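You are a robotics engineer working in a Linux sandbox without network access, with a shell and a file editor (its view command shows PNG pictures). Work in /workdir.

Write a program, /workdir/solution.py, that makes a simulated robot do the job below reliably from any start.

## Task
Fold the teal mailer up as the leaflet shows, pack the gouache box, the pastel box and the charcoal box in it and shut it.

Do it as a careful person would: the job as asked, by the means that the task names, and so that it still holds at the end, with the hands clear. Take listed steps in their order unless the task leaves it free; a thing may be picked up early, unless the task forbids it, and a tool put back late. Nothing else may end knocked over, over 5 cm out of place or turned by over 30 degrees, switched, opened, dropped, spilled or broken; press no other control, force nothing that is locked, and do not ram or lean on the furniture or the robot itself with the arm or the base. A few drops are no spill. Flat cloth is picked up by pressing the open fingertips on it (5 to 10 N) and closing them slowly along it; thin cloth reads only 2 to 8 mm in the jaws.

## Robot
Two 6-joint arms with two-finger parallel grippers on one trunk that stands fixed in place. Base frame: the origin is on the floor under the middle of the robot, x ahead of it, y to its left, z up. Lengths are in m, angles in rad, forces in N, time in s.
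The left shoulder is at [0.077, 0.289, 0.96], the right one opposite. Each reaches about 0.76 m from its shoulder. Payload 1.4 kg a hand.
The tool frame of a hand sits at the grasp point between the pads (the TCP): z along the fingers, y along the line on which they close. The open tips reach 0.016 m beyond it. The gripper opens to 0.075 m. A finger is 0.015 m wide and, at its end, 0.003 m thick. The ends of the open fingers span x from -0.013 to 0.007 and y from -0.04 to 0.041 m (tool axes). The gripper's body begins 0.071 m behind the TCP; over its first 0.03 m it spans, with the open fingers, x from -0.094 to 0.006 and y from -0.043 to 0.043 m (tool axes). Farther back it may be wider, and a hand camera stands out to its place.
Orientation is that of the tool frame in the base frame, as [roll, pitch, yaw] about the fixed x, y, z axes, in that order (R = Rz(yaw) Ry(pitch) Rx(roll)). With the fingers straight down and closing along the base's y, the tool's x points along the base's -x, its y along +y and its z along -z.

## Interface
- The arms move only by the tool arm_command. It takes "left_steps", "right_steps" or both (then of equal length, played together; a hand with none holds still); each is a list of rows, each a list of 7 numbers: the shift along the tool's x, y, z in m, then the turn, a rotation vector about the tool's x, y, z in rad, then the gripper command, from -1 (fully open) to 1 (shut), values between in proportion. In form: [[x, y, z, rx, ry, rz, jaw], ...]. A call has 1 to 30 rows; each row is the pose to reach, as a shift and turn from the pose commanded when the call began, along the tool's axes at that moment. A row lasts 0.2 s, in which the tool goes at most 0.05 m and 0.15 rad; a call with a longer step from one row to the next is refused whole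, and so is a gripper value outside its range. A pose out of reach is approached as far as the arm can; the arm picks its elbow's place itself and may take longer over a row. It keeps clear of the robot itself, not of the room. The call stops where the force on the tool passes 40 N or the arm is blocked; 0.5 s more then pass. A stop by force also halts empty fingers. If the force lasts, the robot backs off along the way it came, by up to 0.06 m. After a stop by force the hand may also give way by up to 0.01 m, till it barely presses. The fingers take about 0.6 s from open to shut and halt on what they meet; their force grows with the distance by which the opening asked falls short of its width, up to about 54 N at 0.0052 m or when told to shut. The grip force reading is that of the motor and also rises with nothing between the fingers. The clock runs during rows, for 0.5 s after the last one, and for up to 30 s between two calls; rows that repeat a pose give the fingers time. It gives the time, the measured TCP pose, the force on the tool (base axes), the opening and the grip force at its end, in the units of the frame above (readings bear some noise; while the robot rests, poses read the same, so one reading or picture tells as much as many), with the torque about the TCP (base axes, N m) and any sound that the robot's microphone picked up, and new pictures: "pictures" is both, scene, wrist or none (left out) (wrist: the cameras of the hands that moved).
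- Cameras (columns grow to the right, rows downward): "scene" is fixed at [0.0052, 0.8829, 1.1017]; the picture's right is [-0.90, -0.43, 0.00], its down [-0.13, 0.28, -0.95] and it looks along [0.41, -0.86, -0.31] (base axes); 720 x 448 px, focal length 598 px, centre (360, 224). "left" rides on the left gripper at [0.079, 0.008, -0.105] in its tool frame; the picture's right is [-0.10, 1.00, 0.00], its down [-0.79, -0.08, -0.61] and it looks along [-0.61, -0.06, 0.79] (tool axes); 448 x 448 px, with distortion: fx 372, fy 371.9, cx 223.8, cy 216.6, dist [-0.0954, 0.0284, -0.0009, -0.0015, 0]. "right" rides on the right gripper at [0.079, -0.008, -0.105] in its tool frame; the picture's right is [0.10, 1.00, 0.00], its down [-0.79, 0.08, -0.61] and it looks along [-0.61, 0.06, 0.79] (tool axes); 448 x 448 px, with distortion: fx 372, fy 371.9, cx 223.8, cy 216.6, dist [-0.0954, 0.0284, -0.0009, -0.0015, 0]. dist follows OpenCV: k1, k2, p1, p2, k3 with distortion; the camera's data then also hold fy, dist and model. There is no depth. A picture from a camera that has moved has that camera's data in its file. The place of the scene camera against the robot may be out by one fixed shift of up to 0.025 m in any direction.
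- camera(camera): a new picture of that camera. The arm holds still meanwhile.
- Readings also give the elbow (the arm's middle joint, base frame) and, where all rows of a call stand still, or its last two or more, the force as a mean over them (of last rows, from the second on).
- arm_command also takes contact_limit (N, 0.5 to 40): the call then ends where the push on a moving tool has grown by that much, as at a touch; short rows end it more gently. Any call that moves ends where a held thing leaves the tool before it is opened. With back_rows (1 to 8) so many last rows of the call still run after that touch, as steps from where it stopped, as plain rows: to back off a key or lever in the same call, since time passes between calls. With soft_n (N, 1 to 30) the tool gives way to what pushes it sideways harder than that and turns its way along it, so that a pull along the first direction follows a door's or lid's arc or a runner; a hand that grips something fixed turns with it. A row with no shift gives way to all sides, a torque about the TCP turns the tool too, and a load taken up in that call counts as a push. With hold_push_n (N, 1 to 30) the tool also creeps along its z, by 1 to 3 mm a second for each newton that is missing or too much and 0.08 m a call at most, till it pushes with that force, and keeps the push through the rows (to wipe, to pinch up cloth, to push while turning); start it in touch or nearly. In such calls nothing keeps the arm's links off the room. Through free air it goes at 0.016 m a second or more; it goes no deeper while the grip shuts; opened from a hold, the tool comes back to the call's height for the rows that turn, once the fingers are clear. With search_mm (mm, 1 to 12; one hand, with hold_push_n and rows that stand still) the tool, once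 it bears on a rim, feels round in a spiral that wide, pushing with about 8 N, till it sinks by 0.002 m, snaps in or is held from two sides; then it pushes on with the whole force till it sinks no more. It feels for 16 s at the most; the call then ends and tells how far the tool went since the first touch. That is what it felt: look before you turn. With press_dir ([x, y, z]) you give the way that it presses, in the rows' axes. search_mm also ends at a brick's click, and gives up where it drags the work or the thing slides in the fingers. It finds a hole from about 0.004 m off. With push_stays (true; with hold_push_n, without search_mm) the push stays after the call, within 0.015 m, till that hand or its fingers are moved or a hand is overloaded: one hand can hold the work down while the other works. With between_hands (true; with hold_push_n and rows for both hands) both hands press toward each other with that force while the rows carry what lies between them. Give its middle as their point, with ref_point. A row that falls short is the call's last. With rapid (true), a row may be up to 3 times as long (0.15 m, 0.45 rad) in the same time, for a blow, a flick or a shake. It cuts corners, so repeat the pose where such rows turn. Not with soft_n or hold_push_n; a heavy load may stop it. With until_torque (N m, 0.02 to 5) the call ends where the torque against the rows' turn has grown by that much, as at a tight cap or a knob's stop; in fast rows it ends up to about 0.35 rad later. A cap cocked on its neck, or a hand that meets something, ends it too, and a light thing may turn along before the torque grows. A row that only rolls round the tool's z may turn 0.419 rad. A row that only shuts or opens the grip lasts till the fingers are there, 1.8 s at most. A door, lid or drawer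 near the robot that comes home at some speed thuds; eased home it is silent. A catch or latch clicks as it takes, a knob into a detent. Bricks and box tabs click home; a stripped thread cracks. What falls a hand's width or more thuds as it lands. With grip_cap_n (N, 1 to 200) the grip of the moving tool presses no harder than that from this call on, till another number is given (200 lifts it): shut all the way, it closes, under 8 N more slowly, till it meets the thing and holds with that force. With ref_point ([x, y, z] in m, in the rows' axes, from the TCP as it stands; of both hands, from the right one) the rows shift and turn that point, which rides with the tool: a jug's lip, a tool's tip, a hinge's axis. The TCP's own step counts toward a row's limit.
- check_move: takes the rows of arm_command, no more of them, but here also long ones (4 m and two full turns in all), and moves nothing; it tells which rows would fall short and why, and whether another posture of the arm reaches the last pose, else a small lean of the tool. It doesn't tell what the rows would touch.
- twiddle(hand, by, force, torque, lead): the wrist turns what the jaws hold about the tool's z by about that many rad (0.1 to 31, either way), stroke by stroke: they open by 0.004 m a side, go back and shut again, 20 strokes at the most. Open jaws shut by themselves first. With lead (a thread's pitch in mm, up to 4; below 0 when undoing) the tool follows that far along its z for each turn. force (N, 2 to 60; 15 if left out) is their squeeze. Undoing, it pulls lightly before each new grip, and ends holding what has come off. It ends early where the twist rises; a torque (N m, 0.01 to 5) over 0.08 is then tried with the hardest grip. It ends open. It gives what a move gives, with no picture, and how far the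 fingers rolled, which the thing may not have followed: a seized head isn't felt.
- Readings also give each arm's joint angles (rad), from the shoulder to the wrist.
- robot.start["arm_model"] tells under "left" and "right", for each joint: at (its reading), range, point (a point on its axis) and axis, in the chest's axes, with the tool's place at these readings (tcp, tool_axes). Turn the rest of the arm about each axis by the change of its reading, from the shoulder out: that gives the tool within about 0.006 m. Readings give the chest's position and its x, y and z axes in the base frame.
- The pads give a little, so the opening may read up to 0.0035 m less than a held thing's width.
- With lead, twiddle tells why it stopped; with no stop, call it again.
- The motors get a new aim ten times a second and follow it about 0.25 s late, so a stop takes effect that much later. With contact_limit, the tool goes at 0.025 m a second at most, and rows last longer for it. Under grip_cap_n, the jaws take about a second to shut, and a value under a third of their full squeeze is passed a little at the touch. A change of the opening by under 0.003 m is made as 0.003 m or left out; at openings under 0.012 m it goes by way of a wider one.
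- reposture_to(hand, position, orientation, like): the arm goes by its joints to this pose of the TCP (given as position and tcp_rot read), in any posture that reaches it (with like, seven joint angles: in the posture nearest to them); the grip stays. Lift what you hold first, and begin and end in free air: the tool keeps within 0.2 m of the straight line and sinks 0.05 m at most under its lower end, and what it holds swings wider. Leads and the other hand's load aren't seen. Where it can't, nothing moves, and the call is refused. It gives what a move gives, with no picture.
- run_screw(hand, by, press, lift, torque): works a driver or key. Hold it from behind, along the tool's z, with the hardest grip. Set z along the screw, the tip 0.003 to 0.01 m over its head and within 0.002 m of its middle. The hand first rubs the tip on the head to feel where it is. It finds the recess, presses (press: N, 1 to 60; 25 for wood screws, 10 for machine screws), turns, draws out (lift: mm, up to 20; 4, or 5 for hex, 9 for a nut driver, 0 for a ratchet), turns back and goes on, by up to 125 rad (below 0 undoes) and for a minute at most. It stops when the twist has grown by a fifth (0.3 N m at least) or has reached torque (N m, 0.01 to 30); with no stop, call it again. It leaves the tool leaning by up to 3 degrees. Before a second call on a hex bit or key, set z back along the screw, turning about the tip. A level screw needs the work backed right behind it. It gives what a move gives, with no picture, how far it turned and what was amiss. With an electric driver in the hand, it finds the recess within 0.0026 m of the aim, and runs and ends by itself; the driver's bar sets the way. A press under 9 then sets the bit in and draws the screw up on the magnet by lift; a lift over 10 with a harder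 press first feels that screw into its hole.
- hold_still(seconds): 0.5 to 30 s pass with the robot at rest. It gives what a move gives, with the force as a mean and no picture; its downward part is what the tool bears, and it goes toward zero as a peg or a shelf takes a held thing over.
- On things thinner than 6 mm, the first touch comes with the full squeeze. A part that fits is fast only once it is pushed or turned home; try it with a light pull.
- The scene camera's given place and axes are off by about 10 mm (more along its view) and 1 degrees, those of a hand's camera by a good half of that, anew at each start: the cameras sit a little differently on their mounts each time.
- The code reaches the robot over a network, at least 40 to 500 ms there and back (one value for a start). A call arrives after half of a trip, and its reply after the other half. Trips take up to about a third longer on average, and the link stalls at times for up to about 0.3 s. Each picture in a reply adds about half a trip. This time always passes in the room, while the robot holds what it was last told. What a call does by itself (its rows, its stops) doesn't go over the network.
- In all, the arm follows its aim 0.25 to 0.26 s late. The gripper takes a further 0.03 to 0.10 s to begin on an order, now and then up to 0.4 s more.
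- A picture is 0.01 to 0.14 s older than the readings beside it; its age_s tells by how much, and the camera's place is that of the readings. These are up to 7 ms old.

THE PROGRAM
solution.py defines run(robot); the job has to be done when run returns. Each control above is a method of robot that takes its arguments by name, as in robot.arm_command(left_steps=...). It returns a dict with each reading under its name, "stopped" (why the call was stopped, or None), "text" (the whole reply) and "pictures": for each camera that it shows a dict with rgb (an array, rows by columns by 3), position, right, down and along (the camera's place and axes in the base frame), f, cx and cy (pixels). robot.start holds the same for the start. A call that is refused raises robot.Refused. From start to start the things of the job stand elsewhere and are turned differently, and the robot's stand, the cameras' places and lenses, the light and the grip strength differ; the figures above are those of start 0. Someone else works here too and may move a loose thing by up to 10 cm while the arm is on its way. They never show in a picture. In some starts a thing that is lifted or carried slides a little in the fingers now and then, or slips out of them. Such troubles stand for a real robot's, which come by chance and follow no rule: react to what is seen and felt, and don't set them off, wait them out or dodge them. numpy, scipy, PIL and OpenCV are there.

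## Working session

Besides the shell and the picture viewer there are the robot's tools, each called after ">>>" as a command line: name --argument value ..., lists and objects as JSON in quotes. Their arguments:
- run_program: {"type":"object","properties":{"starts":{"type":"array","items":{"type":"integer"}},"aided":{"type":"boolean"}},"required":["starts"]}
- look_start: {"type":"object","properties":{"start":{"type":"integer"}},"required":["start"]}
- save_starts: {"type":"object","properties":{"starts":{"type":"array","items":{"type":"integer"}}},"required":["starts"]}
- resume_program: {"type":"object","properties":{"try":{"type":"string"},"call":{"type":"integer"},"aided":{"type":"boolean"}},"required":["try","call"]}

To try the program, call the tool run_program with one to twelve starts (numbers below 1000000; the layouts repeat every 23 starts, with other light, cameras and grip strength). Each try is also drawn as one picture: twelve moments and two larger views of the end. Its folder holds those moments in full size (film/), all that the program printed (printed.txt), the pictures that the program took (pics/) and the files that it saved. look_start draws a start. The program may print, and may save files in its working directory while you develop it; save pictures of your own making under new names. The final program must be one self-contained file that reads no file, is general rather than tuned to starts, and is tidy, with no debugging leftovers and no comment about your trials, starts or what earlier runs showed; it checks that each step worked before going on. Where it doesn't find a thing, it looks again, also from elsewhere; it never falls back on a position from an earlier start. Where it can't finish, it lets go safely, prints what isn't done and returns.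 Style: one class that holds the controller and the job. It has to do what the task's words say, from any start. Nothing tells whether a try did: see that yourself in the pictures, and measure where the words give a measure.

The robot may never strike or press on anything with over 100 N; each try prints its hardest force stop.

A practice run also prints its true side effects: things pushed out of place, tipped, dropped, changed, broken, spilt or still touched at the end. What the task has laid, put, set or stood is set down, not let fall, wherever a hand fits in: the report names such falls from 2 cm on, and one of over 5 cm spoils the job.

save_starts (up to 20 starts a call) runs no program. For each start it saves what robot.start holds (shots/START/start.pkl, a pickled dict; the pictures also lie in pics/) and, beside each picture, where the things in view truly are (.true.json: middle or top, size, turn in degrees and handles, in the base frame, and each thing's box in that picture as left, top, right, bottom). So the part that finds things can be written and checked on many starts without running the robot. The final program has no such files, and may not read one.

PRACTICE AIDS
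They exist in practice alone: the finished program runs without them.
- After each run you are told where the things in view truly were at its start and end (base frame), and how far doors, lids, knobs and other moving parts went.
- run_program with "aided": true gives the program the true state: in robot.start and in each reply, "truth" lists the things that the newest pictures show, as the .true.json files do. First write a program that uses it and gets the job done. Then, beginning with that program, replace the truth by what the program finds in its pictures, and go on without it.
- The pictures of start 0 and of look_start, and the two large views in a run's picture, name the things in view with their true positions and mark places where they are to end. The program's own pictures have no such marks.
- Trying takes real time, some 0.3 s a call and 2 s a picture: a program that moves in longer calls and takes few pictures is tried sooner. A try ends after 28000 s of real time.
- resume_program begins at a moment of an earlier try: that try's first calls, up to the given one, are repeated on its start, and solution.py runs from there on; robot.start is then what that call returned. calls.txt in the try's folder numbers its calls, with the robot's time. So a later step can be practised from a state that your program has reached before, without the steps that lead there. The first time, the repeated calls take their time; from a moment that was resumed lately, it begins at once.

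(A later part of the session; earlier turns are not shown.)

```bash
cd /workdir && cat src/30_view.py src/40_belief.py dev/ctl.py
```

```text
# ---------------------------------------------------------------- pictures

class View:
    """One picture of a hand's camera, with the pose that the hand read when it was taken."""

    def __init__(self, hand, picture, p, R, opening):
        self.hand, self.p, self.R, self.opening = hand, p, R, opening
        self.rgb = np.asarray(picture["rgb"])
        self.focal = np.array([picture["f"], picture.get("fy", picture["f"])], float)
        self.centre = np.array([picture["cx"], picture["cy"]], float)
        self.dist = np.array(picture.get("dist", np.zeros(5)), float)
        self.place = np.array(picture["position"], float)
        a, _, b = np.linalg.svd(np.array([picture["right"], picture["down"], picture["along"]], float).T)
        self.axes = a @ b
        smooth = cv2.GaussianBlur(self.rgb.astype(np.float32), (0, 0), 0.7)
        self.light = smooth.mean(2)
        self.tint = (smooth[..., 1] + smooth[..., 2]) / 2 - smooth[..., 0]
        self.teal = self.tint / (self.light + 10)
        self.terms = error_terms(hand, p, R)
        self.terms[3:] -= cross_matrix(self.place - p) @ self.terms[:3]
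        self.terms[:3, 27:30] = self.terms[3:, 30:33] = R

    def pixels(self, local):
        """Pixels of points given in the camera's axes, and whether they are in the picture."""
        z = np.maximum(local[..., 2], 1e-3)
        x, y = np.clip(local[..., 0] / z, -1.3, 1.3), np.clip(local[..., 1] / z, -1.3, 1.3)
        k1, k2, p1, p2, k3 = self.dist
        r = x * x + y * y
        gain = 1 + r * (k1 + r * (k2 + r * k3))
        px = np.stack([x * gain + 2 * p1 * x * y + p2 * (r + 2 * x * x),
                       y * gain + p1 * (r + 2 * y * y) + 2 * p2 * x * y], -1) * self.focal + self.centre
        return px, (local[..., 2] > 0.02) & (px > 2).all(-1) & (px < np.array(self.light.shape[::-1]) - 3).all(-1)

    def rays(self, px):
        """Directions of pixels in the camera's axes."""
        K = np.array([[self.focal[0], 0, self.centre[0]], [0, self.focal[1], self.centre[1]], [0, 0, 1]])
        flat = cv2.undistortPoints(np.asarray(px, float).reshape(-1, 1, 2), K, self.dist).reshape(-1, 2)
        return np.c_[flat, np.ones(len(flat))]


def sample(image, px):
    px = np.asarray(px, np.float32)
    return cv2.remap(image, px[..., 0], px[..., 1], cv2.INTER_LINEAR, borderMode=cv2.BORDER_REPLICATE)


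def teal_edges(view, px, normal, reach, blind):
    """Looks along each normal for the place where teal ends; gives which were found and how far off."""
    span = float(np.ceil(reach.max()))
    steps = np.arange(-span - 3, span + 3.01, 0.5)
    lines = px[:, None] + normal[:, None] * steps[None, :, None]
    tint, teal, hidden = sample(view.tint, lines), sample(view.teal, lines), sample(blind, lines) > 0.01
    hidden |= ((lines < 1) | (lines > np.array(view.light.shape[::-1]) - 2)).any(-1)
    offsets = steps[6:-6]
    fall = (tint[:, :-4] - tint[:, 4:])[:, 4:-4]
    beyond = np.minimum(np.minimum(teal[:, 8:-4], teal[:, 10:-2]), teal[:, 12:])
    fits = (teal[:, :-12] > 0.3) & (beyond < 0.6 * teal[:, :-12]) & ~hidden[:, :-12] & ~hidden[:, 12:]
    fits &= np.abs(offsets) <= reach[:, None]
    score = np.where(fits, fall / (np.abs(tint[:, :-12]) + 5), 0) * np.exp(-0.5 * (offsets / reach[:, None]) ** 2)
    rows, best = np.arange(len(px)), np.clip(score.argmax(1), 1, len(offsets) - 2)
    before, peak, after = fall[rows, best - 1], fall[rows, best], fall[rows, best + 1]
    found = (score[rows, best] > 0.17) & (peak > 4) & (peak >= before) & (peak >= after)
    return found, offsets[best] + 0.25 * (after - before) / np.maximum(2 * peak - before - after, 1e-3)


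def fingertip_pixel(image, guess, zoom=4):
    """The end of the dark finger that points up toward `guess` in a brightness image, or None."""
    x0, y0 = int(guess[0]) - 40, int(guess[1]) - 45
    patch = cv2.resize(image[y0:y0 + 110, x0:x0 + 80], None, fx=zoom, fy=zoom, interpolation=cv2.INTER_CUBIC)
    dark, bright = np.percentile(patch[80 * zoom:], 10), np.percentile(patch[:20 * zoom], 30)
    if bright < dark + 12:
        return None
    _, labels = cv2.connectedComponents((patch < (dark + bright) / 2).astype(np.uint8))
    counts = np.bincount(labels[-1], minlength=2)[1:]
    if not counts.any():
        return None
    ys, xs = np.nonzero(labels == counts.argmax() + 1)
    end = ys < ys.min() + 2 * zoom
    if ys.min() < 2 * zoom or np.ptp(xs[end]) > 12 * zoom:
        return None
    return np.array([x0 + (xs[end].mean() + 0.5) / zoom - 0.5, y0 + ys.min() / zoom - 0.5])


# ---------------------------------------------------------------- what is known

ARM = {"left": slice(0, N_ERROR), "right": slice(N_ERROR, 2 * N_ERROR)}
POSE = slice(2 * N_ERROR, 2 * N_ERROR + 6)  # the mailer's x, y, lift, and its turns about x, y, z
ANGLE = {name: POSE.stop + i for i, name in enumerate(CREASES)}
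N_STATE = POSE.stop + len(CREASES)
SHOT_SPREAD = np.array([0.002] * 3 + [0.0006] * 3)  # the part of a camera's error that is new in each picture


class Belief:
    """Kalman filter over both arms' errors, the mailer's pose and its crease angles."""

    def __init__(self):
        self.x = np.r_[ERROR_MEAN, ERROR_MEAN, np.zeros(N_STATE - POSE.start)]
        self.P = np.diag(np.r_[ERROR_SPREAD, ERROR_SPREAD, np.full(N_STATE - POSE.start, 1e-4)] ** 2)

    def reset(self, index, value, spread):
        self.x[index] = value
        self.P[index, :] = self.P[:, index] = 0
        self.P[index, index] = spread ** 2

    def place_mailer(self, x, y, yaw, spread, yaw_spread):
        for k, (value, s) in enumerate(((x, spread), (y, spread), (0, 1e-4), (0, 1e-4), (0, 1e-4), (yaw, yaw_spread))):
            self.reset(POSE.start + k, value, s)

    def loosen(self, spread, yaw_spread):
        for k, s in ((0, spread), (1, spread), (5, yaw_spread)):
            self.P[POSE.start + k, POSE.start + k] += s ** 2

    def mailer(self, x=None):
        """The mailer's origin and axes in the base frame."""
        px, py, lift, roll, pitch, yaw = (self.x if x is None else x)[POSE]
        return np.array([px, py, TABLE_Z + lift]), turn((roll, pitch, 0)) @ Rz(yaw)

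    def angles(self, x=None):
        return {name: (self.x if x is None else x)[i] for name, i in ANGLE.items()}

    def true_pose(self, hand, p, R):
        error = error_terms(hand, p, R) @ self.x[ARM[hand]]
        return p + error[3:], turn(error[:3]) @ R

    def pose_to_read(self, hand, p, R):
        """The pose that a hand reads when it truly is at p, R."""
        read_p, read_R = p, R
        for _ in range(3):
            error = error_terms(hand, read_p, read_R) @ self.x[ARM[hand]]
            read_p, read_R = p - error[3:], turn(-error[:3]) @ R
        return read_p, read_R

    def camera(self, view, x=None, shot=0.0):
        error = view.terms @ (self.x if x is None else x)[ARM[view.hand]] + shot
        return view.place + error[3:], turn(error[:3]) @ view.axes

    def see_fingertip(self, view, tip, pixel):
        """Learns the camera's seat from the pixel at which it shows a point that is fixed to the tool."""
        seat = slice(ARM[view.hand].start + 27, ARM[view.hand].stop)
        place, axes = view.R.T @ (view.place - view.p), view.R.T @ view.axes

        def pixel_at(s):
            return view.pixels((tip - place - s[3:]) @ (turn(s[:3]) @ axes))[0]

        now = pixel_at(self.x[seat])
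        H = np.zeros((2, N_STATE))
        H[:, seat] = np.array([pixel_at(self.x[seat] + 1e-5 * e) - now for e in np.eye(6)]).T / 1e-5
        gain = self.P @ H.T @ np.linalg.inv(H @ self.P @ H.T + np.eye(2) * 0.6 ** 2)
        self.x = self.x + gain @ (pixel - now)
        self.P = self.P - gain @ H @ self.P

    def expected_edges(self, view, x, shot):
        """The cut edges in sight: their pixels, normals, and how the pixels move along them with the state."""
        origin, axes = self.mailer(x)
        eye, eye_axes = self.camera(view, x, shot)
        frames = {name: (axes @ R, origin + axes @ t) for name, (R, t) in panel_frames(self.angles(x)).items()}
        points, along, outward = (np.empty_like(EDGE_POINTS) for _ in range(3))
        facing = np.empty(len(points))
        for name, (R, t) in frames.items():
            own = EDGE_OWNERS == name
            middle = EDGE_POINTS[own] @ R.T + t
            facing[own] = unit(eye - middle) @ R[:, 2]
            points[own] = middle + np.outer(np.sign(facing[own]), R[:, 2]) * CARD / 2
            outward[own] = EDGE_NORMALS[own] @ R.T
            along[own] = np.cross(R[:, 2], outward[own])
        px, seen = view.pixels((points - eye) @ eye_axes)
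        seen &= np.abs(facing) > 0.2
        for name, (R, t) in frames.items():
            seen &= ~(behind_panel(name, (eye - t) @ R, (points + 0.5 * MM * outward - t) @ R) & (EDGE_OWNERS != name))
        points, along, outward, px, owners = points[seen], along[seen], outward[seen], px[seen], EDGE_OWNERS[seen]
        slope = np.stack([view.pixels((points + 1e-4 * e - eye) @ eye_axes)[0] - px for e in np.eye(3)], -1) / 1e-4
        normal = unit(np.einsum("nij,nj->ni", slope, along)[:, ::-1] * (1, -1) + 1e-9)
        pull = np.einsum("ni,nij->nj", normal, slope)
        sign = np.sign((pull * outward).sum(1))[:, None]
        normal, pull = normal * sign, pull * sign
        H = np.zeros((len(px), N_STATE + 6))
        H[:, N_STATE:] = -np.c_[np.cross(points - eye, pull), pull]
        H[:, ARM[view.hand]] = H[:, N_STATE:] @ view.terms
        H[:, POSE] = np.c_[pull, np.cross(points - origin, pull)]
        for name in set(owners):
            own = owners == name
            while name != "base":
                parent, at, axis, _, _ = PANELS[name]
                R, t = frames[name]
                H[own, ANGLE[name]] = np.cross(points[own] - R @ at - t, pull[own]) @ (R @ axis)
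                name = parent
        return px, normal, H, owners

    def fit(self, view, blind, start=None):
        """Fits the state to the teal edges in a picture, without keeping it; gives state, covariance, matches."""
        prior = np.r_[self.x, np.zeros(6)]
        P = np.zeros((N_STATE + 6,) * 2)
        P[:N_STATE, :N_STATE], P[N_STATE:, N_STATE:] = self.P, np.diag(SHOT_SPREAD ** 2)
        x, after, matched = prior.copy(), P, np.array([], str)
        if start is not None:
            x[:N_STATE] = start
        for limit in (60, 40, 25, 15, 9, 5, 3, 3):
            px, normal, H, owners = self.expected_edges(view, x[:N_STATE], x[N_STATE:])
            if len(px) < 10:
                break
            reach = np.clip(3 * np.sqrt(((H @ P) * H).sum(1)), 3, limit)
            found, offset = teal_edges(view, px, normal, reach, blind)
            H, offset, scale = H[found], offset[found], np.maximum(reach[found] / 4, 0.8)
            miss, linearised = offset, x
            for _ in range(4):
                weight = 1 / (1 + (miss / scale) ** 2) / (2.5 * scale) ** 2
                after = np.linalg.solve(np.eye(len(P)) + P @ (H.T * weight) @ H, P)
                x = prior + after @ (H.T @ (weight * (offset + H @ (linearised - prior))))
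                miss = offset - H @ (x - linearised)
            matched = owners[found][np.abs(miss) < 1.5]
        return x[:N_STATE], (after + after.T)[:N_STATE, :N_STATE] / 2, matched


def behind_panel(name, eye, points):
    """Which points a panel hides from the eye; all in the panel's flat axes."""
    rise = points[:, 2] - eye[2]
    share = (CARD / 2 - eye[2]) / np.where(np.abs(rise) < 1e-9, 1e-9, rise)
    hit = eye[:2] + share[:, None] * (points[:, :2] - eye[:2])
    return (share > 0) & (share < 1) & inside(convex(PANELS[name][3]), hit)


def inside(polygon, points):
    edge, to = np.roll(polygon, -1, 0) - polygon, points[:, None] - polygon
    return (edge[:, 0] * to[..., 1] - edge[:, 1] * to[..., 0] >= 0).all(1)


from collections import namedtuple
Key = namedtuple('Key', 'tip R width jaw force')   # middle between the fingertips
STIFFNESS = np.array([80, 80, 80, 10, 10, 10.])


def key(finger, uvz, angles, width, jaw=None, push=0.0):
    R = hand_axes(*angles) if np.ndim(angles) == 1 else angles
    return Key(np.array(uvz, float) * MM - finger * R[:, 1] * (width / 2 + 1) * MM, R, width * MM,
               1 - 2 * width / 75 if jaw is None else jaw, -push * UP if np.ndim(push) == 0 else np.array(push, float))


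def moved(k, o, Q):
    return k._replace(tip=o + Q @ k.tip, R=Q @ k.R, force=Q @ k.force)


def arc(name, flat, **angles):
    R, t = panel_frames({k.replace('_', ' '): v * DEG for k, v in angles.items()})[name]
    return (R @ (np.array(flat, float) * MM) + t) / MM


class Ctl:
    def __init__(self, robot):
        self.robot, self.reply = robot, robot.start
        self.belief = Belief()
        self.command = {h: self.read(h) for h in HANDS}
        self.jaw = {h: -1.0 for h in HANDS}
        self.aim = {h: self.where(h) for h in HANDS}
        self.calls = 0
        self.log = []
        self.truth = {}
        self.note(robot.start)
        self.out = open('log.txt', 'w')

    def say(self, *a):
        print(*a, file=self.out, flush=True)

    def note(self, r):
        for t in r.get('truth', []):
            self.truth[t['name'].replace('teal mailer ', '')] = t
        self.fresh = [t['name'].replace('teal mailer ', '') for t in r.get('truth', [])]
        self.log.append((self.calls, dict(r), self.belief.x.copy()))
        if r.get('heard'): self.say('   heard', r['heard'], self.calls)

    def snap(self):
        S = self.__dict__.setdefault('snaps', {}); last = S[max(S)] if S else None
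        P = last['P'] if last and np.array_equal(last['P'], self.belief.P) else self.belief.P.copy()
        S[self.calls] = dict(P=P, x=self.belief.x.copy(), command=dict(self.command), aim={h: tuple(k) for h, k in self.aim.items()}, jaw=dict(self.jaw), truth=dict(self.truth), calls=self.calls,
                             reply={k: v for k, v in self.reply.items() if k not in ('pictures', 'truth', 'text', 'arm_model')})

    def resume(self, run, n):
        import glob
        d = pickle.load(open(glob.glob(f'/workdir/runs/{run}*')[0] + '/snaps.pkl', 'rb'))[n]
        self.belief.x, self.belief.P = d.pop('x'), d.pop('P'); self.__dict__.update(d); self.aim = {h: Key(*x) for h, x in d['aim'].items()}; self.fresh = []
        self.shown = {n: t.get('now', 0) for n, t in self.truth.items()}

    def call(self, name, **kw):
        self.snap()
        r = getattr(self.robot, name)(**kw)
        self.calls += 1
        if 'left_position' in r or 'right_position' in r:
            self.reply = {**self.reply, **r}
        self.note(r)
        return r

    def read(self, hand):
        return np.array(self.reply[hand + "_position"]), Rotation.from_euler("xyz", self.reply[hand + "_tcp_rot"]).as_matrix()

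    def where(self, hand):
        p, R = self.belief.true_pose(hand, *self.read(hand))
        return Key(p + R @ TIP, R, self.reply[hand + '_gripper_width'], self.jaw[hand], np.zeros(3))

    def order(self, hand, k):
        p, R = self.belief.pose_to_read(hand, k.tip - k.R @ TIP, k.R)
        q, m = solve_arm(hand, p, R)
        if k.force.any():
            points, axes, _, _ = chain(hand, q)
            q = q + np.cross(axes, p + R @ TIP - points) @ k.force / STIFFNESS
            p, R = chain(hand, q)[2:]
            m = min(m, solve_arm(hand, p, R)[1])
        if m < 0: raise RuntimeError(f'{hand} out of reach {q} {m}')
        return p, R

    def play(self, paths, **options):
        count = max(map(len, paths.values()))
        paths = {h: rows + rows[-1:] * (count - len(rows)) for h, rows in paths.items()}
        poses = {h: [self.order(h, k) for k in rows] for h, rows in paths.items()}
        lead = max(int(max(np.linalg.norm(rows[0][0] - self.command[h][0]) / .045, np.linalg.norm(turn_vector(self.command[h][1].T @ rows[0][1])) / .14)) for h, rows in poses.items())
        for h in poses if lead else ():
            (p0, R0), (p1, R1) = self.command[h], poses[h][0]
            poses[h] = [(p0 + (p1 - p0) * t, R0 @ turn(turn_vector(R0.T @ R1) * t)) for t in np.arange(1, lead + 1) / (lead + 1)] + poses[h]
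            paths[h] = paths[h][:1] * lead + paths[h]
        count += lead
        pictures, loose = options.pop('pictures', 'none'), options.pop('loose', 3)
        k = 0
        while k < count:
            n = min(30, count - k)
            for h in poses:
                for i in range(n):
                    if np.linalg.norm(turn_vector(self.command[h][1].T @ poses[h][k + i][1])) > 1.6:
                        n = max(i, 1); break
            steps = {}
            for h in poses:
                p0, R0 = self.command[h]
                steps[h + '_steps'] = [[*map(float, R0.T @ (p - p0)), *map(float, turn_vector(R0.T @ R)), float(row.jaw)] for (p, R), row in zip(poses[h][k:k + n], paths[h][k:k + n])]
            k += n
            r = self.call('arm_command', **steps, **options, pictures=pictures if k == count else 'none')
            short = [key for key in r if 'reach' in key]
            for h in poses:
                self.command[h], self.aim[h], self.jaw[h] = poses[h][k - 1], paths[h][k - 1], paths[h][k - 1].jaw
            if r['stopped'] and 'held thing left' in r['stopped'] and loose > 0:
                self.say('(left)'); aims = dict(self.aim); row = int(r['stopped'].split('row ')[1].split()[0])
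                for h in HANDS: self.command[h] = self.read(h)
                return self.play({h: paths[h][k - n + row - 1:] if h in paths else [aims[h]] for h in HANDS}, pictures=pictures, loose=loose - 1, **options)
            if r['stopped'] or short:
                self.say('STOP', self.calls, r['stopped'], [(key[:5], r[key][:90]) for key in short])
                for h in (HANDS if r['stopped'] else poses): self.command[h], self.aim[h] = self.read(h), self.where(h)
                break
        return r

    def rows(self, hand, keys, speed=0.12, spin=0.55, hold=0):
        a, out = self.aim[hand], []
        for b in keys:
            rv = turn_vector(a.R.T @ b.R)
            n = int(np.ceil(5 * max(0.01, np.linalg.norm(b.tip - a.tip) / speed, np.linalg.norm(rv) / spin, np.linalg.norm(b.force - a.force) / 25)))
            for t in np.arange(1, n + 1) / n:
                w = a.width + (b.width - a.width) * t
                out.append(Key(a.tip + (b.tip - a.tip) * t, a.R @ turn(rv * t), w, b.jaw if 1 in (a.jaw, b.jaw) else 1 - 2 * w / OPENING, a.force + (b.force - a.force) * t))
            a = b
        return out + out[-1:] * hold

    def move(self, hand, *keys, speed=0.12, spin=0.55, hold=0, exact=0, **options):
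        r = self.play({hand: self.rows(hand, keys, speed, spin, hold)}, **options)
        for _ in range(exact):
            miss = keys[-1].tip - self.where(hand).tip
            if np.linalg.norm(miss) < 0.002: break
            r = self.play({hand: self.rows(hand, [self.aim[hand]._replace(tip=self.aim[hand].tip + miss)], .05)})
        return r

    def shift(self, hand, d, **kw):
        k = self.aim[hand]
        return self.move(hand, k._replace(tip=k.tip + d, force=np.zeros(3)), **kw)

    def swing(self, hand, goal, **options):
        a, b = solve_arm(hand, *self.command[hand])[0], solve_arm(hand, *self.order(hand, goal))[0]
        p, R = chain(hand, a + (b - a) * np.linspace(0, 1, 21)[:, None])[2:]
        n = int(np.ceil(20 * max(np.linalg.norm(np.diff(p, axis=0), axis=1).max() / 0.04, np.linalg.norm(turn_vector(np.swapaxes(R[:-1], 1, 2) @ R[1:]), axis=1).max() / 0.13)) or 1)
        poses = [self.belief.true_pose(hand, *chain(hand, a + (b - a) * k / n)[2:]) for k in range(1, n + 1)]
        return self.play({hand: [goal._replace(tip=p + R @ TIP, R=R) for p, R in poses]}, **options)

    def view(self, hand, r=None):
        r = r or self.call('camera', camera=hand)
        return View(hand, r['pictures'][hand], *self.read(hand), self.reply[hand + '_gripper_width'])

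    def blind(self, v):
        dark = ((v.teal < .15) & (v.light < .33 * np.percentile(v.light, 95))).astype(np.uint8)
        return cv2.dilate(cv2.morphologyEx(dark, cv2.MORPH_OPEN, np.ones((7, 7))), np.ones((3, 3))).astype(np.float32)

    def K(self, *a, **kw):
        return moved(key(*a, **kw), *self.belief.mailer())

    def M(self, p):
        o, A = self.belief.mailer(); return (p - o) @ A / MM

    def sync(self):
        if 'teal mailer' not in self.fresh: self.call('camera', camera='scene')
        t = self.truth['teal mailer']
        self.belief.place_mailer(*t['centre'][:2], t['yaw'] * DEG, 0.0005, 0.005)

    def checkpoint(self, name):
        pickle.dump({k: (v.__dict__ if k == 'belief' else {h: tuple(x) for h, x in v.items()} if k == 'aim' else v) for k, v in self.__dict__.items() if k not in ('robot', 'log', 'out', 'snaps')}, open(name + '.ck', 'wb'))
        self.say('checkpoint', name, self.calls)

    def restore(self, path):
        d = pickle.load(open('/workdir/runs/' + path + '.ck', 'rb')); self.belief.__dict__.update(d.pop('belief')); self.__dict__.update(d)
        self.aim = {h: Key(*x) for h, x in d['aim'].items()} if 'aim' in d else {h: self.where(h) for h in HANDS}

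    def tips(self, tag, *hands):
        s = f'{tag} #{self.calls}'; Q = self.belief.mailer()[1]
        f = lambda v: ','.join(f'{x:.0f}' for x in v)
        for h in hands:
            k = self.where(h); y = k.R[:, 1] * (k.width / 2 + MM)
            a = Rotation.from_matrix(Q.T @ k.R @ DOWN).as_euler('ZYX', degrees=True) * (1, -1, 1)
            s += f' {h[0]}:' + (f'L{f(self.M(k.tip + y))} R{f(self.M(k.tip - y))}' if k.width > .008 else f(self.M(k.tip))) + f' A{f(a)} w{k.width * 1000:.1f} g{self.reply[h + "_grasp_force"]:.0f} F{f(np.array(self.reply[h + "_ft_force"]) @ Q)}'
        t = self.truth['teal mailer']
        s += f' | {f(self.M(np.array(t["centre"])))} y{t["yaw"] - self.belief.x[POSE][5] / DEG:.0f} t{t["tilt"]} '
        seen = self.__dict__.setdefault('shown', {})
        for n, t in sorted(self.truth.items()):
            if abs(t.get('now', 0) - seen.get(n, 0)) > 0.9:
                s += ''.join(w[0] for w in n.split()) + f'={t["now"]:.0f} '; seen[n] = t['now']
        self.say(s)

    def angle(self, name):
        if name not in self.fresh: self.call('camera', camera='scene')
        return self.truth[name]['now']

    def save(self):
        pickle.dump(self.log, open('log.pkl', 'wb')); self.snap(); pickle.dump(self.snaps, open('snaps.pkl', 'wb'))

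    def pose(self):
        t = self.truth['teal mailer']
        return f"pose {t['centre']} {t['yaw']} tilt {t['tilt']}"

    def park(self, h, up=.86):
        if self.aim[h].tip[2] < up: self.shift(h, UP * (up - self.aim[h].tip[2]))
        self.swing(h, key(0, (280, 360 * SIDE[h], 920), (0,), self.aim[h].width * 1000))

    def stiffness(self, hand, k):
        points, axes, _, _ = chain(hand, solve_arm(hand, k.tip - k.R @ TIP, k.R)[0])
        J = np.cross(axes, k.tip - points)
        return np.linalg.inv(J.T @ (J / STIFFNESS[:, None]))

    def trace(self, hand, steps, speed=.06, gain=.7, tag=None, also=(), **options):
        extra = np.zeros(3)
        for n, (k, Q) in enumerate(steps):
            Q = self.belief.mailer()[1] @ Q
            r = self.move(hand, k._replace(force=k.force + Q @ extra), speed=speed, pictures='scene' if tag and n % 2 == (len(steps) - 1) % 2 else 'none', **options)
            miss = k.tip - self.where(hand).tip
            if tag and n % 2 == (len(steps) - 1) % 2: self.tips(f'{tag}{n} m{(miss @ Q / MM).round()} x{extra.round()}', hand, *also)
            if r['stopped']: raise RuntimeError('stopped')
            extra = np.clip(extra + gain * Q.T @ self.stiffness(hand, k) @ miss, -12, 12)
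```

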